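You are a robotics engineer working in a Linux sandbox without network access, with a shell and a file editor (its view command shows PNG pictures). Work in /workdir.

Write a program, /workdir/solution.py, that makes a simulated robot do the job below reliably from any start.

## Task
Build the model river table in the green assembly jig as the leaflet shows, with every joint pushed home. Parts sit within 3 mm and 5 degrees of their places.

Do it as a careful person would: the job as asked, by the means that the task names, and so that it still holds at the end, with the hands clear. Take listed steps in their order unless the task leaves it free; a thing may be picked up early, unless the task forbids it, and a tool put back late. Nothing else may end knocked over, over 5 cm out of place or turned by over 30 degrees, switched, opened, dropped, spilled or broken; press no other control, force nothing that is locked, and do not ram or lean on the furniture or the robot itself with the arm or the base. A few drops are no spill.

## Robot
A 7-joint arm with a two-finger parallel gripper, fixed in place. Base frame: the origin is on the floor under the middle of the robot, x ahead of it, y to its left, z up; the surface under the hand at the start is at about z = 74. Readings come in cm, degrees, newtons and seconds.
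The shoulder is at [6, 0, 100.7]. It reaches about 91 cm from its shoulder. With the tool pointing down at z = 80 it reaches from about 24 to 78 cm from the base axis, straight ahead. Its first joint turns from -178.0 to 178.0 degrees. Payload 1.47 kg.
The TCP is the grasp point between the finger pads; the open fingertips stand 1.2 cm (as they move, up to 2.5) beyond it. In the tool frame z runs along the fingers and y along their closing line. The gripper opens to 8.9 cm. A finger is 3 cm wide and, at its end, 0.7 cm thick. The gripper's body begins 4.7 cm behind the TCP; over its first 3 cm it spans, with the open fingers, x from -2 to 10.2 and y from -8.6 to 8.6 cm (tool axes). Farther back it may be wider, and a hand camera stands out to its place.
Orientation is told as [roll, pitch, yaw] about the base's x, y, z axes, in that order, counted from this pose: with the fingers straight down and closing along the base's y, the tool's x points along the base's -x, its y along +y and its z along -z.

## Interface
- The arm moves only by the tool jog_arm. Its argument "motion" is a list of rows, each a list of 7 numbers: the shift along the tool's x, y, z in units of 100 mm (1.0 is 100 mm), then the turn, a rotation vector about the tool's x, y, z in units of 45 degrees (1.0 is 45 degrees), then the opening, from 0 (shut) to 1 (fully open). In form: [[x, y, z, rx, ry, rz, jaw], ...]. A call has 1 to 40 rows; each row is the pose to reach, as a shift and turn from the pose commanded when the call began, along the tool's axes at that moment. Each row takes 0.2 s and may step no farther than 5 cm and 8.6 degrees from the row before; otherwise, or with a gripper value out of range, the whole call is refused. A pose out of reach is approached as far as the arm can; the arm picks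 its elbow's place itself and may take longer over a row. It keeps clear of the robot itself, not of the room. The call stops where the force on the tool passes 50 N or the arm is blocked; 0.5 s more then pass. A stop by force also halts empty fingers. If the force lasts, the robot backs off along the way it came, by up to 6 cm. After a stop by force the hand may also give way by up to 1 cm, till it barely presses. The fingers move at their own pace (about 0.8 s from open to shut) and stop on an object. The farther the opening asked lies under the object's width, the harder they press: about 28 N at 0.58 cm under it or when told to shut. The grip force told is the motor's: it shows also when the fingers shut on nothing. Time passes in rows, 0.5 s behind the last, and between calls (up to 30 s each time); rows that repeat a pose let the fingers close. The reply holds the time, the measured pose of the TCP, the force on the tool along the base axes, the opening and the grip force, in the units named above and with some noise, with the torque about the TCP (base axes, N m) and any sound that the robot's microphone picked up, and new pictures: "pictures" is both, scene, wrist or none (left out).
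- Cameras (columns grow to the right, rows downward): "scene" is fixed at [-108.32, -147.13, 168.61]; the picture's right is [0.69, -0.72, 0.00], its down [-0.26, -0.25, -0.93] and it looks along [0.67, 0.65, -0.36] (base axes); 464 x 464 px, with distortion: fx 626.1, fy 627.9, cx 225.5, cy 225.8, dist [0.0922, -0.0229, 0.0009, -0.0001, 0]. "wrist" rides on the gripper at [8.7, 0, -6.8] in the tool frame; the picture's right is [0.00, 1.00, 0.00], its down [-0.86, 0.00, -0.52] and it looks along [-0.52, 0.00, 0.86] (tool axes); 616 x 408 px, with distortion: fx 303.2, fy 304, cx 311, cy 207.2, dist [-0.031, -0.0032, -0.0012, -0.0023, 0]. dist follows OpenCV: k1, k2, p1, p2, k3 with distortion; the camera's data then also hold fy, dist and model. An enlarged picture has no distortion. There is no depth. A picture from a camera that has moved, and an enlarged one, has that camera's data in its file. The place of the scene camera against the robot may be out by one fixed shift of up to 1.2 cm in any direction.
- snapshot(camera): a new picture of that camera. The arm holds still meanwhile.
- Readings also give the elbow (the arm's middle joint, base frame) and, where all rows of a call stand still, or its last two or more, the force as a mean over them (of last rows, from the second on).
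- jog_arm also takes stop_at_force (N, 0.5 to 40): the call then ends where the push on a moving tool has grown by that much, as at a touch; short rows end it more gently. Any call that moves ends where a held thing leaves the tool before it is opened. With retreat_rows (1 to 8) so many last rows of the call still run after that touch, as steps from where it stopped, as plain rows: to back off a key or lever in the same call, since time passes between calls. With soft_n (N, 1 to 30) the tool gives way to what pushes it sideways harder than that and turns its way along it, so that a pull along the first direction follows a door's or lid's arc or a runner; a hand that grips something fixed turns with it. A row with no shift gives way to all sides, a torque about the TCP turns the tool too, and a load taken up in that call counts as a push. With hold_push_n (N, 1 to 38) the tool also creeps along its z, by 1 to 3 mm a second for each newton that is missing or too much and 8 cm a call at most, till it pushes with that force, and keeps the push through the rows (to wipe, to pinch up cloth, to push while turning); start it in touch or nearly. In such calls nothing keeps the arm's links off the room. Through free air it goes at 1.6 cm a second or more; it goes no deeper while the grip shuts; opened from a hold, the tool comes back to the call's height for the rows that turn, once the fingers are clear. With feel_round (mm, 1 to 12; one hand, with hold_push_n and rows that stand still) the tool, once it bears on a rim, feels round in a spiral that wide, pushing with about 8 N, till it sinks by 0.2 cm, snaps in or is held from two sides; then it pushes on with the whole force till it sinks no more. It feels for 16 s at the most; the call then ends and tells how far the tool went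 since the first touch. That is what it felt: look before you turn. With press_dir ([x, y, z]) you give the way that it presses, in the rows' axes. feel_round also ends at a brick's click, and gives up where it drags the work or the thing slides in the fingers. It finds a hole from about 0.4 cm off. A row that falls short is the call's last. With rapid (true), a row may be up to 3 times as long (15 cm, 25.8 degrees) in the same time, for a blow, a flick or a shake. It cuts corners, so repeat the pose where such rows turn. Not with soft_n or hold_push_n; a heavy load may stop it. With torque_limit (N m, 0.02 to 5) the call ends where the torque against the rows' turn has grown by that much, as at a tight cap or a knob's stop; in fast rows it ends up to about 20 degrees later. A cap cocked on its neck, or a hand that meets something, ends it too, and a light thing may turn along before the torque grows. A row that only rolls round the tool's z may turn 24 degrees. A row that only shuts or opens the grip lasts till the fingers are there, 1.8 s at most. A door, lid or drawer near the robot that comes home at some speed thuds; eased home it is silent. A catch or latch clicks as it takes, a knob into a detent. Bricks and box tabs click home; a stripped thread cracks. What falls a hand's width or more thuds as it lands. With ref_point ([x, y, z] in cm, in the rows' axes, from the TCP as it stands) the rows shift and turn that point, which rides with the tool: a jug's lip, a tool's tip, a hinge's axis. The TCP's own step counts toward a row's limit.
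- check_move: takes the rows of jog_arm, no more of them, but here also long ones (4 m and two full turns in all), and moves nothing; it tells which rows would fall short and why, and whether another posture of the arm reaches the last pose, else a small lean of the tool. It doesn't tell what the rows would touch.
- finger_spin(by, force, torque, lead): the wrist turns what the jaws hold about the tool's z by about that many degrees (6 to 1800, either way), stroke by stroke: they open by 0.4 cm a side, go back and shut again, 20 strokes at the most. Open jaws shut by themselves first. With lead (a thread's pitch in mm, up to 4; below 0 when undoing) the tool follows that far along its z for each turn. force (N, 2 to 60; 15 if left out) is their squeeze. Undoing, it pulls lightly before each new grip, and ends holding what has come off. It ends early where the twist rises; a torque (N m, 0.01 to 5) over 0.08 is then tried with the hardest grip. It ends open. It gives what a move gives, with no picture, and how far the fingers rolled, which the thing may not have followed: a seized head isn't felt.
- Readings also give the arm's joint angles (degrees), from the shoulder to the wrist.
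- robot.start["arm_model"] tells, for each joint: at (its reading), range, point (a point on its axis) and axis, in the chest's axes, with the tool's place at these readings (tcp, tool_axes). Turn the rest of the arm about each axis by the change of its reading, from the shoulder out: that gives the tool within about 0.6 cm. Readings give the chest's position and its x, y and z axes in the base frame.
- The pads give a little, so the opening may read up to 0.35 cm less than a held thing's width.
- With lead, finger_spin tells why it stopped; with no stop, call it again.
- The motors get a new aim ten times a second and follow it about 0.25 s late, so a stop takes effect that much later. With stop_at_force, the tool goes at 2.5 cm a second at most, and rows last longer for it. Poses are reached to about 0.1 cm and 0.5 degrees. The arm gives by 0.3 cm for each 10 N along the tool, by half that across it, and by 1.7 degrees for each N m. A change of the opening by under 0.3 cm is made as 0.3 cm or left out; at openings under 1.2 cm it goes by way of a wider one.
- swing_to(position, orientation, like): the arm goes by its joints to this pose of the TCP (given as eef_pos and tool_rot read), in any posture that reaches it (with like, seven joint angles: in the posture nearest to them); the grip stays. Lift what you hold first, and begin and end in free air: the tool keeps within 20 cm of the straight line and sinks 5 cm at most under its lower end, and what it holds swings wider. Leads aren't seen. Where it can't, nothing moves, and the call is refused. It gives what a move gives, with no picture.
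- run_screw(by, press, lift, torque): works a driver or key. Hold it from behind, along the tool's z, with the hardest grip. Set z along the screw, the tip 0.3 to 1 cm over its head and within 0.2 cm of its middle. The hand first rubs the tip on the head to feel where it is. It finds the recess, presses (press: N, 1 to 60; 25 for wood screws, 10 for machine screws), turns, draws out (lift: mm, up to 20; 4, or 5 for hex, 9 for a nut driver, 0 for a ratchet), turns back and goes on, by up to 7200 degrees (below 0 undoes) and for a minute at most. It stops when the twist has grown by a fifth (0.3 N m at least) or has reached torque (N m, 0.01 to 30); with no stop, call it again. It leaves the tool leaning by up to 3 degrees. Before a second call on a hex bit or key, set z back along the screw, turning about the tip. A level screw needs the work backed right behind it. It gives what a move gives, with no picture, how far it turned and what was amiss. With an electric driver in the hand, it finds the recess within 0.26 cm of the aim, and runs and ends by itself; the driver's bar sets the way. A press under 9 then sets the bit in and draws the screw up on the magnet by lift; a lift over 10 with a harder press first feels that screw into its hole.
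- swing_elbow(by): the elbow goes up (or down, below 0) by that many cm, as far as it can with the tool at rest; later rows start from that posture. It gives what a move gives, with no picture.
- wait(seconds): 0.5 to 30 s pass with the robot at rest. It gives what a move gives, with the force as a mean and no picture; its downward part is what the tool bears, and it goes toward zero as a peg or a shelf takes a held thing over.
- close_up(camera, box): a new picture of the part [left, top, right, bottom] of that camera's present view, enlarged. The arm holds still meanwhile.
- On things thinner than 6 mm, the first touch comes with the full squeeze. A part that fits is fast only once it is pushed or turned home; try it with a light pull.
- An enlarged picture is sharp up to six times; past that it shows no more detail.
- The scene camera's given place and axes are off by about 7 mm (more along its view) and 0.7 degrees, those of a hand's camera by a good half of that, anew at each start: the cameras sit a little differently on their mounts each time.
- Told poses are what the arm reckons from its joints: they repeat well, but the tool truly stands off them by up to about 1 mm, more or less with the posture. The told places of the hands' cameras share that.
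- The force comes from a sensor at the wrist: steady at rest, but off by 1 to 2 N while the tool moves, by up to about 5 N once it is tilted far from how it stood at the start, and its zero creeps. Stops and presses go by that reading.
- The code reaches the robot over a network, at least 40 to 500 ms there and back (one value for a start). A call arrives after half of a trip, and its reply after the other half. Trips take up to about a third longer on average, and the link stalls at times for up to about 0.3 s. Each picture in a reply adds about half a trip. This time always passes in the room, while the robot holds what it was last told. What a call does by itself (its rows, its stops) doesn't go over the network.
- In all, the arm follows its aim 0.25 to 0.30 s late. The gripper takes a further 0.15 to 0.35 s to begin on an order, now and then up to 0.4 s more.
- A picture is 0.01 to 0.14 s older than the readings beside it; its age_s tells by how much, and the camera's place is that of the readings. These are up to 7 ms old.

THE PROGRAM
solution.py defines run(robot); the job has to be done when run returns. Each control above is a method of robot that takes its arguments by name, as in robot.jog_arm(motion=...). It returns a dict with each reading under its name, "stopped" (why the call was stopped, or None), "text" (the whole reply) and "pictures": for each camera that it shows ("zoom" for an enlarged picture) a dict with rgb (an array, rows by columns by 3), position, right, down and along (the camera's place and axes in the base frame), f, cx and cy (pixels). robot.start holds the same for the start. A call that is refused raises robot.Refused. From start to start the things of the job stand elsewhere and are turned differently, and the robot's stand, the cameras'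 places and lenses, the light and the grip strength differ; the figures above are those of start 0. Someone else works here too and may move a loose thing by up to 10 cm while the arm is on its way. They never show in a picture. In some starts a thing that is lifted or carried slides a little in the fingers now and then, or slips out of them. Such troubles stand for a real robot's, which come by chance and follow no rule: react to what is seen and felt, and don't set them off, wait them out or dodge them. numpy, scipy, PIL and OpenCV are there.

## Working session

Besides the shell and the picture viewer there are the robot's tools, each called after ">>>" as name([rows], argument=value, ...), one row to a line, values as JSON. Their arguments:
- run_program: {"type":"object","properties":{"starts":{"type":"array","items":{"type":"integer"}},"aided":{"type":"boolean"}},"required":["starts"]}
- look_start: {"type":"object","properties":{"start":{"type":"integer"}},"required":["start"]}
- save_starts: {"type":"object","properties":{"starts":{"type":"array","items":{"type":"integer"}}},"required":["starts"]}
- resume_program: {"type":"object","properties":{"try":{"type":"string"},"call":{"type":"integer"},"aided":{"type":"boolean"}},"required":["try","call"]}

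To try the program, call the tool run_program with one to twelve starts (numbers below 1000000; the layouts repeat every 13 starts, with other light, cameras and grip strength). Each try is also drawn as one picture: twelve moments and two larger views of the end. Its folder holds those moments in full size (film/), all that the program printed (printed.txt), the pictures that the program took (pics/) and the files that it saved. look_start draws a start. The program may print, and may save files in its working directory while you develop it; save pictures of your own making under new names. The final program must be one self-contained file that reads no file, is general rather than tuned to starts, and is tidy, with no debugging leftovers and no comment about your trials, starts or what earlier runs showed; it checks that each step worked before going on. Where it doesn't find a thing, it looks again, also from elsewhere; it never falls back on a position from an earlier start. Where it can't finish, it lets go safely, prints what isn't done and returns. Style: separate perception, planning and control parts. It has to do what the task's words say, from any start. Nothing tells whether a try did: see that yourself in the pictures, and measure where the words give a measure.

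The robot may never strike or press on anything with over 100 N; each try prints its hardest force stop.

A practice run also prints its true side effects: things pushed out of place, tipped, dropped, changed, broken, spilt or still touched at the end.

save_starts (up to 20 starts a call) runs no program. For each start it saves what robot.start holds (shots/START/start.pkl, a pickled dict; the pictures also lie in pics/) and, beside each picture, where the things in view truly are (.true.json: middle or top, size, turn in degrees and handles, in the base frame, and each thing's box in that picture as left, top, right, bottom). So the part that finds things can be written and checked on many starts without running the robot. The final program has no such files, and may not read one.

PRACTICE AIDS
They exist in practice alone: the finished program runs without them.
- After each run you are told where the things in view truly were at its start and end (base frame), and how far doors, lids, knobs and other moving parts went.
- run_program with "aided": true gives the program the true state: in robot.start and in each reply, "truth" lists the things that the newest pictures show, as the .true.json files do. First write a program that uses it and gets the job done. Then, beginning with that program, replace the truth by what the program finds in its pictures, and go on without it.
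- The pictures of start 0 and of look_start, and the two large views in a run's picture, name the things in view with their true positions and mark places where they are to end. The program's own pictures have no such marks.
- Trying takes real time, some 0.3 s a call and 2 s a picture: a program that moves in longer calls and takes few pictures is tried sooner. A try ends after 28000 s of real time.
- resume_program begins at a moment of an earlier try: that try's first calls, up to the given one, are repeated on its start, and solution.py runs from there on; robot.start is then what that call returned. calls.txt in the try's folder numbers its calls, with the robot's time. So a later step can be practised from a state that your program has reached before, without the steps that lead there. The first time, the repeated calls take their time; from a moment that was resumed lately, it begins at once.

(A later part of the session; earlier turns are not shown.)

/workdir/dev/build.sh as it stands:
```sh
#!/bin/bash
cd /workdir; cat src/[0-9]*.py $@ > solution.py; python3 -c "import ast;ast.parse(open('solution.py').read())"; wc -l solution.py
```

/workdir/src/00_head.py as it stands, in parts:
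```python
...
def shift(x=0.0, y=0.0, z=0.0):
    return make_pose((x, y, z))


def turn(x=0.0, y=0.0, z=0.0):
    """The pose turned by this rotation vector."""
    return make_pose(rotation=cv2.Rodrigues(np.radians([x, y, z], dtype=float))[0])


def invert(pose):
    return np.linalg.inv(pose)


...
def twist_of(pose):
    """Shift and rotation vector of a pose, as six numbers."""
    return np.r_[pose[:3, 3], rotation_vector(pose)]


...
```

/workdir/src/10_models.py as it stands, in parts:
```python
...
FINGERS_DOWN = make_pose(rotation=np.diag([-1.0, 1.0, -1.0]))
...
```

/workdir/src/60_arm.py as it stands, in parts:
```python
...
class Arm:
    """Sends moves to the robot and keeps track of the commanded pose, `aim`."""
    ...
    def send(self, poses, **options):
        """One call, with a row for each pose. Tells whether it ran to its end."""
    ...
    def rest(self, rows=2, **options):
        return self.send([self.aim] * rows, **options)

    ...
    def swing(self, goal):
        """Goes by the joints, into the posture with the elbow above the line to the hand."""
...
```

>>> resume_program(try="016_start5", call=449, aided=true)

```text
start 5: the program ran to its end; ended at 1277 s after 477 calls; force stops 0; side effects: none; picture: runs/021_start5/film.png
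truly, at the start (base frame, cm): table foot middle [53.7, 10.9, 75.3], turned -124.0 degrees; table leg middle [69.2, 27.2, 80.5], turned -46.0 degrees; tusk wedge middle [76.4, 19.8, 77.4], turned -46.0 degrees; top bearer middle [60.6, 14.1, 75.6], turned 44.0 degrees; walnut top half middle [29.1, 44.6, 74.8], turned 47.0 degrees; table foot middle [84.8, 34.9, 75.3], turned -123.0 degrees; table leg middle [72.7, 23.6, 80.5], turned -46.0 degrees; tusk wedge middle [79.4, 16.7, 77.4], turned -46.0 degrees; top bearer middle [62.9, -0.4, 75.6], turned -119.0 degrees; walnut top half middle [20.7, 70.8, 74.8], turned -141.0 degrees; foot rail middle [42.9, 28.6, 75.0], turned -42.0 degrees; slotted stretcher middle [34.5, 23.0, 75.1], turned 147.0 degrees; resin river middle [30.2, 63.7, 74.8], turned 43.0 degrees
truly, at the end (base frame, cm): table foot middle [54.5, 31.6, 76.2], turned -45.0 degrees; table leg middle [54.5, 31.6, 81.9], turned -45.0 degrees; tusk wedge middle [55.4, 30.8, 81.8], turned 135.0 degrees; top bearer middle [54.6, 31.6, 87.6], turned 135.0 degrees; walnut top half middle [50.8, 41.3, 88.4], turned -45.0 degrees; table foot middle [41.1, 45.0, 76.2], turned -45.0 degrees; table leg middle [41.1, 45.0, 81.9], turned 135.0 degrees; tusk wedge middle [40.3, 45.8, 82.0], turned -45.0 degrees; top bearer middle [41.1, 45.0, 87.6], turned -44.0 degrees; walnut top half middle [44.8, 35.2, 88.4], turned 135.0 degrees; foot rail middle [47.8, 38.3, 76.4], turned 135.0 degrees; slotted stretcher middle [47.8, 38.3, 81.6], turned 135.0 degrees; resin river middle [47.8, 38.2, 88.4], turned -45.0 degrees; leaflet middle [66.2, 58.8, 87.3], turned -38.0 degrees
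f t 980.2
[k21] sight walnut half [ 0.05 -0.11 -0.13  0.    0.    0.18] 0.98 0.96
at grip walnut half 2.0 7.96 True [ 0.01 -0.04 -0.04 -0.02 -0.11 -0.15] 0.85 0.65 [ 0.03  0.01  0.07  1.49 -0.27 -0.19]
shut 6.32 6.36 28.2 [0.0, -0.1, 0.0]
[k22] hold [-0.04 -0.02 -0.05 -0.16 -0.21  0.23] 0.8 0.63
[k23] hold [ 0.1  -0.01  0.02 -0.14 -1.32 -0.08] 0.88 0.71
hover (0, 0) [ 0.    0.05  0.02 -0.13  0.1   0.18]
down -0.03 [-0.04  0.05  0.02 -0.23 -0.1   0.16] [0.1, -0.4, -1.7]
lean -3.98 [-3.99 -3.96] [0.9  0.92 0.1  0.79 0.1 ]
[k24] inspect walnut half [-0.17  0.06 -0.02 -0.86  0.08  0.34] 0.63 0.5 416.25 0.01
[k25] inspect bearer [-0.12  0.07 -0.01 -0.04  0.53  0.3 ] 0.74 0.57 354.0 0.01
[k26] inspect bearer [-0.11 -0.03 -0.   -0.2  -0.08  0.16] 0.69 0.52 339.0 0.01
WEDGE [10.64  0.05  4.37] 0.77 [(81.9, 5), (82.1, 4)]
WEDGE [-10.72   0.06   4.45] 0.65 [(81.9, 5), (82.1, 4)]
[c785]
==== step 11 walnut half t 1090.4
[k27] sight walnut half [-0.13  0.08 -0.02 -0.    0.04  0.07] 0.92 0.86
at grip walnut half 0.0 6.57 True [-0.01  0.01 -0.04  0.16  0.13  0.19] 0.86 0.68 [ 0.06  0.01 -0.08 -1.32 -0.79 -0.14]
shut 4.96 4.97 27.9 [-0.3, -0.2, -0.4]
[k28] hold [-0.02  0.   -0.   -0.07  0.05  0.48] 0.87 0.82
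[k29] hold [-0.   -0.    0.   -0.09  0.07 -0.01] 0.87 0.81
hover (0, 0) [-0.    0.    0.01  0.06 -0.26 -0.17]
down -0.02 [ 0.03 -0.06  0.03  0.06 -0.16 -0.2 ] [0.0, -0.5, -0.9]
righted [0.9, 0.6, -2.4]
lean 0.0 [-0.44 -0.23] [0.59 0.34 0.3  0.08 0.06]
[k30] inspect walnut half [-0.05  0.07 -0.06  0.4   0.02  0.29] 0.6 0.45 530.0 0.01
[k31] inspect bearer [-0.13  0.16 -0.02 -0.46  1.11  0.67] 0.74 0.4 89.8 0.01
[k32] inspect bearer [-0.1   0.07 -0.03 -0.22 -0.59 -0.08] 0.65 0.4 96.2 0.01
WEDGE [10.67  0.1   4.36] 0.72 [(81.8, 3), (82.0, 2)]
WEDGE [-10.73   0.1    4.45] 0.61 [(81.8, 3), (82.0, 2)]
[c862]
==== step 12 river t 1197.5
[k33] sight river [-0.02 -0.12 -0.07 -0.   -0.03 -0.05] 0.81 0.7
at grip river 0.0 5.86 True [ 0.06  0.02 -0.03 -0.08 -0.1  -0.28] 0.94 0.85 [-0.03 -0.02 -0.03 -0.67 -0.16  0.14]
shut 4.28 4.26 28.1 [-0.2, -0.3, -0.5]
[k34] hold [-0.01  0.02 -0.01 -0.16  0.05 -0.05] 0.83 0.76
[k35] hold [-0.   -0.01 -0.   -0.1   0.08 -0.03] 0.85 0.7
hover (0, 0) [-0.03 -0.    0.01 -0.08  0.15  0.19]
down -0.05 [-0.03 -0.02 -0.05 -0.08  0.15  0.19] [0.0, 0.4, -2.7]
[k36] inspect river [-0.08  0.04 -0.08 -0.42  0.05 -0.09] 0.89 0.8 122.75 0.01
WEDGE [10.67  0.09  4.39] 0.79 [(81.8, 3), (82.0, 2)]
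WEDGE [-10.73   0.09   4.43] 0.59 [(81.8, 3), (82.0, 2)]
[c926]
```

```bash
cd /workdir; grep -E "WEDGE|====|hover|down|pushed|inspect|^\[c" runs/021_start5/printed.txt | cut -c1-150
```

```text
==== step 6 wedge t 614.2
hover (0, 0) [-0.05  0.01 -0.    0.18  0.07  0.12]
down 3.07 [-0.11 -0.05  3.08  0.18  0.07  0.12] [0.3, -0.2, 0.5]
hover (0, 0) [-0.02  0.    0.    0.18  0.08  0.23]
down 0.04 [ 0.03 -0.02  0.04  0.18 -0.02  0.23] [-0.1, 0.5, 0.3]
[k6] inspect wedge [-0.1   0.1  -0.43  0.47 -0.91 -1.95] 0.72 0.37 22.4 0.04
WEDGE [10.67  0.1   4.37] 0.69 [(81.8, 3), (77.4, 0)]
[c505]
==== step 7 wedge t 692.3
hover (0, 0) [-0.   -0.02  0.03  0.17 -0.14  0.18]
down 3.04 [-0.09  0.09  3.06  0.17 -0.14  0.18] [-0.5, -0.8, 0.4]
hover (0, 0) [-0.05  0.01 -0.    0.08 -0.04 -0.18]
down -0.03 [ 0.01  0.07 -0.03  0.18 -0.14 -0.15] [0.3, -0.7, -0.1]
[k12] inspect wedge [ 0.04  0.08 -0.26  0.66 -0.61 -0.08] 0.59 0.41 22.4 0.04
WEDGE [10.64  0.08  4.41] 0.57 [(81.9, 3), (82.0, 4)]
WEDGE [-10.73   0.08   4.5 ] 0.82 [(81.9, 3), (82.0, 4)]
[c573]
==== step 8 bearer t 797.1
hover (0, 0) [-0.01 -0.01  0.03 -0.05  0.04 -0.26]
down 0.01 [-0.05 -0.01  0.21 -0.05  0.04 -0.26] [-0.3, 0.2, 0.0]
[k16] inspect bearer [-0.09  0.11  0.01  0.02  0.84  0.12] 0.88 0.8 376.4 0.01
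WEDGE [10.67  0.1   4.38] 0.84 [(81.9, 3), (82.0, 2)]
WEDGE [-10.7    0.06   4.5 ] 0.76 [(81.9, 3), (82.0, 2)]
[c638]
==== step 9 bearer t 885.3
hover (0, 0) [-0.05 -0.02  0.03  0.07 -0.05 -0.09]
down -0.04 [-0.01 -0.01  0.16  0.07 -0.05 -0.09] [0.5, 0.4, 1.9]
[k20] inspect bearer [-0.1   0.04 -0.04 -0.08 -0.88  0.15] 0.85 0.8 378.4 0.01
WEDGE [10.66  0.08  4.39] 0.83 [(81.9, 3), (82.0, 2)]
WEDGE [-10.72   0.06   4.48] 0.63 [(81.9, 3), (82.0, 2)]
[c704]
==== step 10 walnut half t 980.2
hover (0, 0) [ 0.    0.05  0.02 -0.13  0.1   0.18]
down -0.03 [-0.04  0.05  0.02 -0.23 -0.1   0.16] [0.1, -0.4, -1.7]
[k24] inspect walnut half [-0.17  0.06 -0.02 -0.86  0.08  0.34] 0.63 0.5 416.25 0.01
[k25] inspect bearer [-0.12  0.07 -0.01 -0.04  0.53  0.3 ] 0.74 0.57 354.0 0.01
[k26] inspect bearer [-0.11 -0.03 -0.   -0.2  -0.08  0.16] 0.69 0.52 339.0 0.01
WEDGE [10.64  0.05  4.37] 0.77 [(81.9, 5), (82.1, 4)]
WEDGE [-10.72   0.06   4.45] 0.65 [(81.9, 5), (82.1, 4)]
[c785]
==== step 11 walnut half t 1090.4
hover (0, 0) [-0.    0.    0.01  0.06 -0.26 -0.17]
down -0.02 [ 0.03 -0.06  0.03  0.06 -0.16 -0.2 ] [0.0, -0.5, -0.9]
[k30] inspect walnut half [-0.05  0.07 -0.06  0.4   0.02  0.29] 0.6 0.45 530.0 0.01
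[k31] inspect bearer [-0.13  0.16 -0.02 -0.46  1.11  0.67] 0.74 0.4 89.8 0.01
[k32] inspect bearer [-0.1   0.07 -0.03 -0.22 -0.59 -0.08] 0.65 0.4 96.2 0.01
WEDGE [10.67  0.1   4.36] 0.72 [(81.8, 3), (82.0, 2)]
WEDGE [-10.73   0.1    4.45] 0.61 [(81.8, 3), (82.0, 2)]
[c862]
==== step 12 river t 1197.5
hover (0, 0) [-0.03 -0.    0.01 -0.08  0.15  0.19]
down -0.05 [-0.03 -0.02 -0.05 -0.08  0.15  0.19] [0.0, 0.4, -2.7]
[k36] inspect river [-0.08  0.04 -0.08 -0.42  0.05 -0.09] 0.89 0.8 122.75 0.01
WEDGE [10.67  0.09  4.39] 0.79 [(81.8, 3), (82.0, 2)]
WEDGE [-10.73   0.09   4.43] 0.59 [(81.8, 3), (82.0, 2)]
[c926]
```

```bash
cd /workdir; grep -h "inspect leg\|inspect foot\|inspect stretcher" runs/01[2-6]*/printed.txt | cut -c1-100; cd dev; cat > x_w.py <<'E'
def run(robot):
    arm=Arm(robot); np.set_printoptions(precision=3)
    base=shift(50.03,-10.02,100.04)@turn(z=37.2)@turn(y=4.1)@FINGERS_DOWN
    arm.swing(base); arm.rest(3); p0=arm.pose; print(arm.reading['eef_pos'],arm.reading['tool_rot'])
    for name,f in (('x',lambda k:shift(0.025*k)@base),('tooly',lambda k:base@shift(y=0.025*k)),('z',lambda k:shift(z=-0.025*k)@base),('roll',lambda k:base@turn(x=0.125*k))):
        for k in range(9):
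            arm.send([f(k)]*2); print(name,k,arm.reading['eef_pos'],arm.reading['tool_rot'],twist_of(invert(f(k))@arm.pose))
E
cd ..; dev/build.sh dev/x_state.py dev/x_dev.py dev/x_w.py
```

```text
[k4] inspect foot [ 0.02  0.05 -0.08  0.02  0.31 -0.16] 0.91 0.8 229.6
[k8] inspect foot [ 0.02 -0.01 -0.02  0.1  -0.16  0.13] 0.92 0.81 226.2
[k12] inspect foot rail [ 0.05 -0.06 -0.18 -0.32  0.09  0.02] 0.95 0.25 301.8
[k16] inspect leg [ 0.06  0.08 -0.05 -0.12  0.14  0.14] 0.72 0.57 246.2
[k20] inspect leg [ 0.04 -0.06 -0.03  0.28  0.06  0.41] 0.69 0.54 242.6
[k24] inspect stretcher [-0.   -0.11 -0.15 -1.15  0.17  0.42] 0.88 0.26 204.0
[k43] inspect foot [ 0.04  0.04 -0.04  0.61  0.06 -0.14] 0.82 0.69 43.4
[k44] inspect foot [ 0.03  0.01 -0.04  0.03  0.02  0.14] 0.76 0.59 76.6
[k45] inspect foot rail [ 0.07  0.02 -0.01  0.2  -0.01 -0.06] 0.71 0.56 141.8
[k46] inspect leg [-0.03  0.01 -0.02  0.01  0.49  0.08] 0.65 0.54 120.4
[k47] inspect leg [ 0.06 -0.02 -0.01  0.   -0.    0.28] 0.7 0.58 133.2
[k48] inspect stretcher [ 0.01 -0.05 -0.01  0.2   0.29  0.04] 0.71 0.58 206.0
[k75] inspect foot [ 0.06  0.06 -0.07  0.31 -0.12 -0.2 ] 0.7 0.48 66.2
[k76] inspect foot [-0.01  0.   -0.09 -0.05  0.2   0.39] 0.66 0.51 80.0
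[k77] inspect foot rail [ 0.06  0.07 -0.06  1.9  -0.06  0.25] 0.76 0.3 125.4
[k78] inspect leg [-0.01  0.07  0.08 -3.29 -0.05  1.01] 0.69 0.34 91.8
[k79] inspect leg [ 0.05 -0.    0.04 -3.61  0.11 -0.5 ] 0.71 0.5 86.0
[k80] inspect stretcher [ 0.04  0.29  0.   -3.37 -0.08 -0.01] 0.67 0.55 118.0
[k86] inspect leg [ 0.01  0.15  0.06 -3.01  0.14 -0.15] 0.8 0.59 49.4
[k87] inspect leg [ 0.01  0.1   0.04 -3.58  0.4  -0.16] 0.74 0.57 76.0
[k88] inspect leg [ 0.02  0.11  0.04 -3.59  0.36 -0.18] 0.74 0.54 76.0
[k4] inspect foot [-0.02  0.04  0.02  0.04  0.09  0.01] 0.82 0.74 247.6
[k17] inspect foot [-0.02 -0.02 -0.05  0.02 -0.19  0.3 ] 0.87 0.77 228.0
[k21] inspect foot rail [-0.07  0.07 -0.02 -0.48  0.01  0.1 ] 0.95 0.45 262.6
[k25] inspect leg [-0.01  0.06  0.04 -0.08  0.06  0.32] 0.67 0.53 242.0
[k29] inspect leg [-0.07 -0.01 -0.04 -0.12 -0.01  0.19] 0.75 0.61 241.4
[k33] inspect stretcher [ 0.01  0.07 -0.   -0.67  0.05  0.12] 0.9 0.65 206.2
[k54] inspect foot [-0.05  0.06 -0.02 -0.12  0.12  0.08] 0.83 0.74 114.4
[k55] inspect foot [-0.03  0.02 -0.01  0.11  0.16  0.22] 0.85 0.77 95.8
[k56] inspect foot rail [-0.04  0.08 -0.01  0.33 -0.06  0.13] 0.8 0.46 127.4
[k57] inspect leg [-0.08  0.09 -0.01  0.12 -0.14  0.11] 0.78 0.66 128.2
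[k58] inspect leg [-0.02  0.04  0.   -0.07 -0.15 -0.08] 0.76 0.62 122.0
[k59] inspect stretcher [-0.04  0.05 -0.01 -0.29 -0.07 -0.  ] 0.79 0.44 223.4
2037 solution.py
```

>>> run_program(starts=[11])

```text
start 11: the program ran to its end; ended at 39 s after 38 calls; force stops 0; side effects: none; picture: runs/022_start11/film.png
truly, at the start (base frame, cm): table foot middle [36.2, -40.1, 75.3], turned 88.0 degrees; table leg middle [57.3, -19.8, 80.5], turned -90.0 degrees; tusk wedge middle [57.3, -30.1, 77.4], turned -90.0 degrees; top bearer middle [42.6, -23.8, 75.6], turned 124.0 degrees; walnut top half middle [48.3, 25.2, 74.8], turned 0.0 degrees; table foot middle [28.5, -23.2, 75.3], turned 173.0 degrees; table leg middle [57.3, -24.8, 80.5], turned -90.0 degrees; tusk wedge middle [57.3, -34.5, 77.4], turned -90.0 degrees; top bearer middle [49.4, -45.1, 75.6], turned -135.0 degrees; walnut top half middle [48.3, 43.2, 74.8], turned 0.0 degrees; foot rail middle [36.3, 3.0, 75.0], turned -67.0 degrees; slotted stretcher middle [27.1, 13.6, 75.1], turned 96.0 degrees; resin river middle [48.3, 34.7, 74.8], turned 0.0 degrees; slotted block middle [57.3, -27.3, 75.0], turned -90.0 degrees; leaflet middle [76.7, 3.2, 87.3], turned -90.0 degrees
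truly, at the end (base frame, cm): table foot middle [36.2, -40.1, 75.3], turned 88.0 degrees; table leg middle [57.3, -19.8, 80.5], turned -90.0 degrees; tusk wedge middle [57.3, -30.1, 77.4], turned -90.0 degrees; top bearer middle [42.6, -23.8, 75.6], turned 124.0 degrees; walnut top half middle [48.3, 25.2, 74.8], turned 0.0 degrees; table foot middle [28.5, -23.2, 75.3], turned 173.0 degrees; table leg middle [57.3, -24.8, 80.5], turned -90.0 degrees; tusk wedge middle [57.3, -34.5, 77.4], turned -90.0 degrees; top bearer middle [49.4, -45.1, 75.6], turned -135.0 degrees; walnut top half middle [48.3, 43.2, 74.8], turned 0.0 degrees; foot rail middle [36.3, 3.0, 75.0], turned -67.0 degrees; slotted stretcher middle [27.1, 13.6, 75.1], turned 96.0 degrees; resin river middle [48.3, 34.7, 74.8], turned 0.0 degrees; slotted block middle [57.3, -27.3, 75.0], turned -90.0 degrees; leaflet middle [76.7, 3.2, 87.3], turned -90.0 degrees
.9] [-0.01  -0.056  0.029 -0.222  0.199  0.3  ]
tooly 0 [50.1, -10.07, 99.99] [0.2, 4.2, 36.9] [-0.029 -0.082  0.048 -0.222  0.099  0.299]
tooly 1 [50.11, -10.07, 99.98] [0.2, 4.3, 36.9] [-0.038 -0.113  0.057 -0.222  0.199  0.3  ]
tooly 2 [50.05, -10.0, 100.01] [0.2, 4.2, 36.9] [-0.03  -0.046  0.028 -0.222  0.099  0.299]
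tooly 3 [50.05, -10.01, 100.01] [0.2, 4.2, 36.9] [-0.024 -0.079  0.028 -0.222  0.099  0.299]
tooly 4 [50.05, -10.0, 100.01] [0.2, 4.2, 36.9] [-0.03  -0.096  0.028 -0.222  0.099  0.299]
tooly 5 [49.95, -9.92, 100.03] [0.2, 4.2, 36.9] [ 0.003  0.003  0.01  -0.222  0.099  0.299]
tooly 6 [49.96, -9.93, 100.02] [0.2, 4.3, 36.9] [-0.    -0.036  0.02  -0.222  0.199  0.3  ]
tooly 7 [49.95, -9.93, 100.02] [0.2, 4.2, 36.9] [ 0.008 -0.055  0.021 -0.222  0.099  0.299]
tooly 8 [49.96, -9.93, 100.02] [0.2, 4.2, 36.9] [-0.    -0.086  0.02  -0.222  0.099  0.299]
z 0 [50.04, -10.01, 100.0] [0.2, 4.3, 36.9] [-0.017  0.002  0.039 -0.222  0.199  0.3  ]
z 1 [50.03, -10.01, 100.0] [0.2, 4.2, 36.9] [-0.007  0.008  0.015 -0.222  0.099  0.299]
z 2 [50.03, -10.01, 100.0] [0.2, 4.2, 36.9] [-0.005  0.008 -0.01  -0.222  0.099  0.299]
z 3 [50.03, -10.01, 100.0] [0.2, 4.2, 36.9] [-0.004  0.008 -0.035 -0.222  0.099  0.299]
z 4 [50.03, -10.01, 100.0] [0.2, 4.2, 36.9] [-0.002  0.008 -0.06  -0.222  0.099  0.299]
z 5 [50.09, -10.07, 99.9] [0.2, 4.3, 36.9] [-0.019 -0.076  0.014 -0.222  0.199  0.3  ]
z 6 [50.09, -10.06, 99.9] [0.2, 4.2, 36.9] [-0.023 -0.068 -0.012 -0.222  0.099  0.299]
z 7 [50.09, -10.06, 99.9] [0.2, 4.2, 36.9] [-0.021 -0.068 -0.037 -0.222  0.099  0.299]
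z 8 [50.09, -10.06, 99.9] [0.2, 4.2, 36.9] [-0.019 -0.068 -0.062 -0.222  0.099  0.299]
roll 0 [50.11, -10.05, 100.15] [0.2, 4.2, 36.9] [-0.038 -0.072 -0.113 -0.222  0.099  0.299]
roll 1 [50.02, -10.02, 100.12] [-0.3, 4.1, 37.4] [ 0.014  0.006 -0.079  0.189 -0.001 -0.199]
roll 2 [50.02, -10.03, 100.12] [-0.3, 4.1, 37.4] [ 0.02  -0.002 -0.079  0.064 -0.001 -0.199]
roll 3 [50.02, -10.03, 100.12] [-0.3, 4.1, 37.4] [ 0.02  -0.002 -0.079 -0.061 -0.001 -0.199]
roll 4 [50.02, -10.03, 100.12] [-0.3, 4.1, 37.4] [ 0.02  -0.003 -0.079 -0.186 -0.001 -0.199]
roll 5 [50.02, -10.03, 100.12] [-0.3, 4.1, 37.4] [ 0.02  -0.003 -0.079 -0.311 -0.002 -0.199]
roll 6 [50.02, -10.05, 100.11] [-0.8, 4.0, 37.4] [ 0.031 -0.019 -0.068  0.064 -0.103 -0.198]
roll 7 [50.03, -10.05, 100.11] [-0.8, 4.0, 37.4] [ 0.023 -0.025 -0.068 -0.061 -0.103 -0.198]
roll 8 [50.03, -10.05, 100.11] [-0.8, 4.0, 37.4] [ 0.023 -0.025 -0.068 -0.186 -0.103 -0.198]
```

```bash
cd /workdir; cat runs/022_start11/printed.txt | head -12
```

```text
[50.07, -10.0, 100.05] [0.2, 4.2, 36.9]
x 0 [50.07, -10.0, 100.04] [0.2, 4.2, 36.9] [-0.044 -0.008 -0.003 -0.222  0.099  0.299]
x 1 [50.07, -10.0, 100.05] [0.2, 4.2, 36.9] [-0.023  0.007 -0.012 -0.222  0.099  0.299]
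x 2 [50.07, -10.0, 100.04] [0.2, 4.2, 36.9] [-0.004  0.022 -0.    -0.222  0.099  0.299]
x 3 [50.15, -10.07, 99.99] [0.2, 4.3, 36.9] [-0.009 -0.067  0.049 -0.222  0.199  0.3  ]
x 4 [50.15, -10.07, 100.01] [0.2, 4.2, 36.9] [ 0.012 -0.052  0.031 -0.222  0.099  0.299]
x 5 [50.15, -10.07, 100.0] [0.2, 4.2, 36.9] [ 0.031 -0.037  0.042 -0.222  0.099  0.299]
x 6 [50.15, -10.07, 100.0] [0.2, 4.2, 36.9] [ 0.051 -0.022  0.044 -0.222  0.099  0.299]
x 7 [50.21, -9.97, 99.99] [0.2, 4.3, 36.9] [-0.038  0.037  0.047 -0.222  0.199  0.3  ]
x 8 [50.27, -10.06, 100.01] [0.2, 4.3, 36.9] [-0.01  -0.056  0.029 -0.222  0.199  0.3  ]
tooly 0 [50.1, -10.07, 99.99] [0.2, 4.2, 36.9] [-0.029 -0.082  0.048 -0.222  0.099  0.299]
tooly 1 [50.11, -10.07, 99.98] [0.2, 4.3, 36.9] [-0.038 -0.113  0.057 -0.222  0.199  0.3  ]
```

```bash
cd /workdir && ls && wc -l src/*.py dev/*.py && cat dev/mk.sh dev/build.sh && cat src/00_head.py src/10_models.py src/15_kinds.py
```

```text
dev
pics
runs
shots
solution.py
src
start0
   150 src/00_head.py
   226 src/10_models.py
    22 src/15_kinds.py
   186 src/20_vision.py
    88 src/25_detect.py
   173 src/30_locate.py
    62 src/40_kinematics.py
   479 src/45_plan.py
    88 src/60_arm.py
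    43 src/65_eye.py
   166 src/70_hand.py
   176 src/75_scout.py
   108 src/80_job.py
    82 dev/base.py
    51 dev/cal.py
     4 dev/ed.py
    21 dev/lay.py
    78 dev/lib.py
     0 dev/lib_add.py
    11 dev/mont.py
    16 dev/ov.py
    32 dev/rect.py
    31 dev/refit.py
    14 dev/show.py
    23 dev/t1.py
    14 dev/t10.py
    26 dev/t11.py
    34 dev/t12.py
    17 dev/t13.py
     2 dev/t14.py
    20 dev/t15.py
    12 dev/t16.py
    28 dev/t17.py
     5 dev/t18.py
    23 dev/t19.py
    18 dev/t2.py
    13 dev/t20.py
    46 dev/t21.py
    15 dev/t3.py
     7 dev/t4.py
    12 dev/t5.py
     9 dev/t6.py
    27 dev/t7.py
    21 dev/t8.py
    22 dev/t9.py
    37 dev/x_dev.py
    13 dev/x_hand.py
    16 dev/x_leaf.py
    26 dev/x_state.py
    16 dev/x_survey.py
     7 dev/x_w.py
  2816 total
#!/bin/bash
# mk.sh [checkpoint]
cd /workdir; dev/build.sh dev/x_state.py dev/x_dev.py
[ -n "$1" ] && sed -i "s#^RESUME = None#RESUME = '/workdir/runs/$1.pkl'#" solution.py
grep -n '^RESUME' solution.py
#!/bin/bash
cd /workdir; cat src/[0-9]*.py $@ > solution.py; python3 -c "import ast;ast.parse(open('solution.py').read())"; wc -l solution.py
"""Builds the model river table in the green jig, in the order of the leaflet.

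Lengths are in cm, angles in degrees, forces in N; a pose is a 4 x 4 matrix.
Parts: geometry, models, perception, planning, control, and the job itself.
"""
import copy
import itertools
from dataclasses import dataclass
from typing import NamedTuple

import cv2
import numpy as np
from scipy import ndimage
from scipy.interpolate import CubicSpline
from scipy.optimize import least_squares
from scipy.spatial import ConvexHull
from scipy.spatial.transform import Rotation


class Trouble(Exception):
    """A step did not work out."""


# ======================================================================================
# Geometry
# ======================================================================================

def make_pose(position=(0, 0, 0), rotation=None):
    pose = np.eye(4)
    pose[:3, 3] = position
    if rotation is not None:
        pose[:3, :3] = rotation
    return pose


def shift(x=0.0, y=0.0, z=0.0):
    return make_pose((x, y, z))


def turn(x=0.0, y=0.0, z=0.0):
    """The pose turned by this rotation vector."""
    return make_pose(rotation=cv2.Rodrigues(np.radians([x, y, z], dtype=float))[0])


def invert(pose):
    return np.linalg.inv(pose)


def carry(pose, points):
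    return np.asarray(points, float) @ pose[:3, :3].T + pose[:3, 3]


def rotation_vector(pose):
    return Rotation.from_matrix(pose[:3, :3]).as_rotvec(degrees=True)


def twist_of(pose):
    """Shift and rotation vector of a pose, as six numbers."""
    return np.r_[pose[:3, 3], rotation_vector(pose)]


def pose_of(twist):
    return shift(*twist[:3]) @ turn(*twist[3:])


def difference(first, second):
    """Distance and angle between two poses."""
    twist = twist_of(invert(first) @ second)
    return np.linalg.norm(twist[:3]), np.linalg.norm(twist[3:])


def between(first, second, step, angle_step=7.5):
    """Evenly spaced poses after the first, up to the second."""
    twist = twist_of(invert(first) @ second)
    count = int(max(1, np.ceil(np.linalg.norm(twist[:3]) / step - 1e-6), np.ceil(np.linalg.norm(twist[3:]) / angle_step)))
    return [first @ pose_of(twist * k / count) for k in range(1, count + 1)]


def heading(vector):
    return np.degrees(np.arctan2(vector[1], vector[0]))


def wrap(angle):
    return (angle + 180.0) % 360.0 - 180.0


def unit(vectors):
    return vectors / (np.linalg.norm(vectors, axis=-1, keepdims=True) + 1e-12)


def box_corners(low, high):
    return np.array(list(itertools.product(*zip(low, high))), float)


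class Boxes:
    """A set of oriented boxes."""

    def __init__(self, centres, axes, halves):
        self.centres = np.reshape(centres, (-1, 3))
        self.axes = np.reshape(axes, (-1, 3, 3))
        self.halves = np.reshape(halves, (-1, 3))

    @classmethod
    def spanning(cls, spans):
        """Upright boxes, each given by two opposite corners."""
        spans = np.reshape(np.array(spans, float), (-1, 2, 3))
        return cls(spans.mean(1), np.tile(np.eye(3), (len(spans), 1, 1)), np.abs(spans[:, 1] - spans[:, 0]) / 2)

    @classmethod
    def joined(cls, sets):
        sets = list(sets) or [cls.spanning([])]
        return cls(*(np.concatenate([getattr(s, name) for s in sets]) for name in ("centres", "axes", "halves")))

    def at(self, pose):
        return Boxes(carry(pose, self.centres), pose[:3, :3] @ self.axes, self.halves)

    def grown(self, margin):
        return Boxes(self.centres, self.axes, self.halves + margin)

    def corners(self):
        signs = box_corners((-1, -1, -1), (1, 1, 1))
        return (self.centres[:, None] + np.einsum("nij,nkj->nki", self.axes, signs * self.halves[:, None])).reshape(-1, 3)

    def gap_to(self, other, far=6.0):
        """The least gap between the two sets along a separating axis; below 0 they overlap."""
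        apart = other.centres[None] - self.centres[:, None]
        radii = np.linalg.norm(self.halves, axis=1)[:, None] + np.linalg.norm(other.halves, axis=1)
        i, j = np.nonzero(np.linalg.norm(apart, axis=2) - radii < far)
        if not len(i):
            return far
        a, b = self.axes[i].transpose(0, 2, 1), other.axes[j].transpose(0, 2, 1)
        crossed = np.cross(a[:, :, None], b[:, None]).reshape(-1, 9, 3)
        axes = np.concatenate([a, b, unit(crossed)], axis=1)
        reach = (np.abs(axes @ self.axes[i]) @ self.halves[i][:, :, None]
                 + np.abs(axes @ other.axes[j]) @ other.halves[j][:, :, None])
        gaps = (np.abs(axes @ apart[i, j][:, :, None]) - reach)[..., 0]
        gaps[:, 6:][np.linalg.norm(crossed, axis=2) < 1e-3] = -np.inf
        return min(far, gaps.max(1).min())

    def hide(self, eye, points):
        """Which of the points lie behind or in a box, seen from the eye."""
        hidden = np.zeros(len(points), bool)
        for centre, axes, half in zip(self.centres, self.axes, self.halves):
            start, ray = (eye - centre) @ axes, (points - eye) @ axes + 1e-9
            first, second = (-half - start) / ray, (half - start) / ray
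            enter, leave = np.minimum(first, second).max(1), np.maximum(first, second).min(1)
            hidden |= (enter < leave) & (enter < 1) & (enter > 0)
        return hidden


# ======================================================================================
# Models: the parts, the jig and the hand. A part's x runs along it, z up from its foot.
# ======================================================================================

class Shape:
    """A solid made of convex pieces, with sample points on its sharp edges."""

    def __init__(self, pieces, spans, circles=(), spacing=0.2):
        hulls = [ConvexHull(piece) for piece in pieces]
        self.pieces = [hull.points[hull.vertices] for hull in hulls]
        self.planes = [np.unique(hull.equations.round(7), axis=0) for hull in hulls]
        self.boxes = spans if isinstance(spans, Boxes) else Boxes.spanning(spans)
        self.vertices = np.concatenate(self.pieces)
        self.centre = (self.vertices.min(0) + self.vertices.max(0)) / 2
        self.size = np.ptp(self.vertices, axis=0)
        self.spacing = spacing
        points, tangents = self._sharp(*self._sample_edges(hulls))
        for centre, radius in circles:
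            angles = np.linspace(0, 2 * np.pi, 24, endpoint=False)
            spokes = np.c_[np.cos(angles), np.sin(angles), 0 * angles]
            points = np.r_[points, centre + radius * spokes]
            tangents = np.r_[tangents, np.cross([0, 0, 1], spokes)]
        self.points, self.tangents = points, tangents

    def _sample_edges(self, hulls):
        points, tangents = [], []
        for hull in hulls:
            for face, neighbours in enumerate(hull.neighbors):
                for corner, other in enumerate(neighbours):
                    if other < face or hull.equations[face, :3] @ hull.equations[other, :3] > 0.95:
                        continue
                    start, end = hull.points[np.delete(hull.simplices[face], corner)]
                    count = int(round(np.linalg.norm(end - start) / self.spacing))
                    for k in range(count):
                        points.append(start + (end - start) * (k + 0.5) / count)
                        tangents.append(unit(end - start))
        return np.array(points), np.array(tangents)

    def _sharp(self, points, tangents):
        """Leaves out the seams between pieces, where the solid fills half or all of a small ring."""
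        first = unit(np.cross(tangents, [0.31, 0.53, 0.79]))
        second = np.cross(tangents, first)
        angles = np.linspace(0, 2 * np.pi, 72, endpoint=False)[:, None]
        ring = points[:, None] + 0.01 * (np.cos(angles) * first[:, None] + np.sin(angles) * second[:, None])
        inside = np.zeros(ring.shape[:2], bool)
        for piece, planes in zip(self.pieces, self.planes):
            near = ((points > piece.min(0) - 0.02) & (points < piece.max(0) + 0.02)).all(1)
            inside[near] |= (ring[near] @ planes[:, :3].T + planes[:, 3] < 1e-6).all(2)
        filled = inside.mean(1)
        keep = (np.abs(filled - 0.5) > 0.05) & (filled < 0.95)
        _, distinct = np.unique(points[keep].round(3), axis=0, return_index=True)
        return points[keep][distinct], tangents[keep][distinct]

    def hide(self, eye, points):
        """Which of the points the solid hides from the eye; both in the shape's own frame."""
        hidden = np.zeros(len(points), bool)
        rays = eye - points
        least = 0.012 / np.linalg.norm(rays, axis=1)
        for planes in self.planes:
            rate = rays @ planes[:, :3].T + 1e-12
            when = -(points @ planes[:, :3].T + planes[:, 3] + 1e-3) / rate
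            enter = np.where(rate < 0, when, 0.0).max(1)
            leave = np.where(rate > 0, when, 1.0).min(1)
            hidden |= leave - np.maximum(enter, 0.0) > least
        return hidden


def strip(left, right, low, high, left_top=None, right_top=None, chamfer=0.0):
    """Convex pieces between two lines in plan; the top lines, if given, make a chamfer."""
    levels = [(left, low), (right, low), (left, high - chamfer), (right, high - chamfer),
              (left if left_top is None else left_top, high), (right if right_top is None else right_top, high)]
    return [np.array([[*line[k], z] for line, z in levels for k in (i, i + 1)]) for i in range(len(left) - 1)]


def rectangle(x0, x1, half, inset=0.0):
    x0, x1, half = x0 + inset, x1 - inset, half - inset
    return [(x0, -half), (x1, -half), (x1, half), (x0, half), (x0, -half)]


def block(x0, x1, half, low, high, chamfer=0.0):
    levels = ((0.0, low), (0.0, high - chamfer), (chamfer, high))
    return [np.array([[x, y, z] for inset, z in levels for x, y in rectangle(x0, x1, half, inset)])]


def frame(outer, hole, low, high, chamfer=0.0, open_end=False):
    """A block with a rectangular hole; an open end, towards -x, is left without a chamfer."""
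    top = rectangle(outer[0] - chamfer * open_end, *outer[1:], chamfer)
    return strip(rectangle(*outer), rectangle(*hole), low, high, top, rectangle(*hole, -chamfer), chamfer)


def plate(profile, half):
    return [np.array([[x, y, z] for x, z in profile for y in (-half, half)])]


def peg(x, radius, low, high):
    angles = np.linspace(0, 2 * np.pi, 24, endpoint=False)
    return [np.array([[x + radius * np.cos(a), radius * np.sin(a), z] for a in angles for z in (low, high)])]


def mirrored(pieces, axis=0):
    flip = np.where(np.arange(3) == axis, -1, 1)
    return list(pieces) + [np.array(piece) * flip for piece in pieces]


TRESTLE = 9.5                   # from the jig's middle to each foot, leg and bearer
MORTISE = (1.37, 2.83, 0.63)
DOWEL = 5.2
JIG_PLATE = 0.9
JIG_SCREWS = np.array([[x, y, 0.05] for x in (-4.5, 4.5) for y in (-6.6, 6.6)])
RIVER_BANK = CubicSpline(np.arange(-15, 15.1, 1.5),
                         [2.74, 2.70, 2.40, 1.93, 1.47, 1.12, 0.99, 1.11, 1.43, 1.82, 2.17,
                          2.40, 2.49, 2.46, 2.39, 2.30, 2.19, 2.07, 1.91, 1.68, 1.40])
BANK_STEPS = np.linspace(-15, 15, 41)
BANK_SPANS = np.linspace(-15, 15, 21)


def foot_shape():
    half = (plate([(3.6, 1.2), (6, 1.2), (6, 1.6), (3.6, 2.54)], 1.3)
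            + frame((0.83, 3.6, 1.3), MORTISE, 1.2, 2.6, 0.06))
    return Shape(block(-6, 6, 1.3, 0, 1.2) + mirrored(half),
                 [[(-6, -1.3, 0), (6, 1.3, 1.6)], [(-4.8, -1.3, 1.6), (4.8, 1.3, 2.6)]])


def rail_shape():
    pieces = block(-12, 12, 0.8, 0.7, 2.05, 0.04) + block(-8.15, 8.15, 0.8, 0, 0.7)
    return Shape(pieces + mirrored(block(10.85, 12, 0.8, 0, 0.7)), [[(-12, -0.8, 0), (12, 0.8, 2.05)]])


def leg_shape():
    half = (block(1.4, 2.8, 0.6, 0, 1.35) + plate([(0.83, 4.3), (2.8, 4.3), (2.8, 9.8), (0.91, 9.8), (0.83, 9.72)], 0.6)
             + block(1.4, 2.8, 0.6, 9.8, 11.38, 0.05)
            + plate([(2.8, 5.4), (4.7, 9.1), (4.7, 9.8), (2.8, 9.8)], 0.6))
    spans = [[(0.83, -0.6, 4.3), (2.8, 0.6, 9.85)], [(2.8, -0.6, 6.2), (4.7, 0.6, 9.85)],
             [(1.4, -0.6, 9.85), (2.8, 0.6, 11.35)]]
    return Shape(block(-2.8, 2.8, 0.6, 1.35, 4.3) + mirrored(half),
                 [[(-2.8, -0.6, 0), (2.8, 0.6, 4.3)]] + mirrored(spans))


def stretcher_shape():
    end = frame((8.87, 13.5, 0.8), (10.05, 11.53, 0.39), 0, 2.2)
    return Shape(block(-8.87, 8.87, 1.2, 0, 2.2) + mirrored(end),
                 [[(-8.87, -1.2, 0), (8.87, 1.2, 2.2)], [(-13.5, -0.8, 0), (13.5, 0.8, 2.2)]])


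def wedge_shape():
    return Shape(plate([(-0.5, 0), (0.5, 0), (0.85, 5.2), (-0.85, 5.2)], 0.35),
                 [[(-0.85, -0.35, 0), (0.85, 0.35, 5.2)]], spacing=0.1)


def bearer_shape():
    half = frame((0, 6.8, 1.3), MORTISE, 0, 1.6, 0.06, open_end=True) + peg(DOWEL, 0.39, 1.6, 3.1)
    rims = [((x, 0, z), radius) for x in (-DOWEL, DOWEL) for z, radius in ((3.1, 0.4), (3.2, 0.3))]
    pegs = mirrored([[(DOWEL - 0.4, -0.4, 1.6), (DOWEL + 0.4, 0.4, 3.2)]])
    return Shape(mirrored(half), [[(-6.8, -1.3, 0), (6.8, 1.3, 1.6)]] + pegs, rims)


def bank_spans(lower, upper):
    return [[(a, min(lower(a), lower(b)), 0), (b, max(upper(a), upper(b)), 1.6)]
            for a, b in zip(BANK_SPANS, BANK_SPANS[1:])]


def walnut_shape():
    """Its origin lies midway between its two holes."""
    def live_edge(x):
        return RIVER_BANK(x) + 0.05 - DOWEL
    straight, live = np.c_[BANK_STEPS, np.full(len(BANK_STEPS), 2.2)], np.c_[BANK_STEPS, live_edge(BANK_STEPS)]
    pieces = strip(straight, live, 0, 1.6, None, live + [0, 0.12], 0.12)
    holes = [((x, 0, 1.6), 0.44) for x in (-TRESTLE, TRESTLE)]
    return Shape(pieces, bank_spans(live_edge, lambda x: 2.2), holes, spacing=0.25)


def river_shape():
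    pieces = strip(np.c_[BANK_STEPS, RIVER_BANK(BANK_STEPS)], np.c_[BANK_STEPS, -RIVER_BANK(-BANK_STEPS)], 0, 1.6)
    return Shape(pieces, bank_spans(lambda x: -RIVER_BANK(-x), RIVER_BANK), spacing=0.25)


def jig_shape():
    """Its origin lies in the middle of the plate's top."""
    def wall(half, start, end):
        return [(TRESTLE - half, start), (TRESTLE - half, end), (TRESTLE + half, end), (TRESTLE + half, start)]
    pocket = strip(wall(2.55, 3, 7.25), wall(1.35, 3, 6.05), 0, 0.6, wall(2.43, 3.12, 7.13), wall(1.47, 3.12, 6.17), 0.12)
    walls = mirrored(mirrored([[(TRESTLE - 2.55, 3, 0), (TRESTLE + 2.55, 7.25, 0.6)]]), 1)
    return Shape(block(-14, 14, 8, -JIG_PLATE, 0) + mirrored(mirrored(pocket), 1),
                 [[(-14, -8, -JIG_PLATE), (14, 8, 0)]] + walls, spacing=0.3)


def holder_shape():
    return Shape(block(-10, 10, 4, 0, 2), [[(-10, -4, 0), (10, 4, 2)]], spacing=0.3)


def leaflet_shape():
    """Its origin lies in the middle of its lower edge; it leans back towards +y."""
    board = np.array([[x, y + back, z] for x in (-21, 21) for y, z in ((0, 0), (13.4, 26.5)) for back in (0, 0.3)])
    slab = Boxes.spanning([[(-21, 0, 0), (21, 6, 29.7)]]).at(turn(x=-26.8))
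    return Shape([board], Boxes.joined([slab, Boxes.spanning([[(-21, 11, 0), (21, 19.3, 21)]])]), spacing=0.6)


FULL_GAP = 8.89
FINGERS_DOWN = make_pose(rotation=np.diag([-1.0, 1.0, -1.0]))
CAMERA_MOUNT = make_pose((8.649, 0, -6.762), Rotation.from_euler("xyz", [-31.137, 0, 90], degrees=True).as_matrix())


def fingertip(gap):
    """How far the fingertips stand beyond the TCP at this opening."""
    return np.sqrt(5.5 ** 2 - (gap / 2 - 0.895) ** 2) - 3.004


def finger_boxes(gap):
    pad, tip = gap / 2, fingertip(gap)
    return Boxes.spanning(mirrored([[(-1.55, pad, tip - 3.9), (1.55, pad + 0.7, tip)],
                                    [(-0.85, pad, tip - 3.9), (0.85, pad + 1.35, tip - 0.75)],
                                    [(-1.5, pad, -6), (1.5, pad + 2.0, tip - 3.9)],
                                    [(-0.9, pad, -6), (0.9, pad + 3.0, tip - 4.6)],
                                    [(-0.9, pad, -9), (0.9, min(pad + 5.3, 8.9), tip - 5.3)]], 1))


PALM = Boxes.spanning([[(-2.3, -5.2, -8), (3.3, 5.2, -4.7)], [(-4, -5.2, -16), (4, 5.2, -8)],
                       [(-5.9, -1.8, -12.4), (-3, 1.8, -8.1)], [(-4.2, -4.2, -30), (4.2, 4.2, -16)],
                       [(-1.1, -5.8, -18.4), (1.1, 5.8, -16.2)]])
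CAMERA_BODY = Boxes.spanning([[(7.6, -1.8, -10.3), (11.2, 1.8, -6.3)], [(3.5, -1.2, -13.2), (8.8, 1.2, -8.8)]])


def hand_boxes(gap):
    return Boxes.joined([finger_boxes(gap), PALM.grown(0.2), CAMERA_BODY.grown(0.3)])


@dataclass(frozen=True, eq=False)
class Kind:
    name: str
    shape: Shape
    material: str
    symmetric: bool = True      # the same after half a turn about its z


FOOT = Kind("foot", foot_shape(), "cherry")
RAIL = Kind("foot rail", rail_shape(), "cherry")
LEG = Kind("leg", leg_shape(), "maple")
STRETCHER = Kind("stretcher", stretcher_shape(), "maple")
WEDGE = Kind("wedge", wedge_shape(), "padauk")
BEARER = Kind("bearer", bearer_shape(), "cherry")
WALNUT = Kind("walnut half", walnut_shape(), "walnut", symmetric=False)
RIVER = Kind("river", river_shape(), "resin")
JIG = Kind("jig", jig_shape(), "green")
HOLDER = Kind("slotted block", holder_shape(), "oak")
LEAFLET = Kind("leaflet", leaflet_shape(), "paper", symmetric=False)
BENCH = 74.0
```

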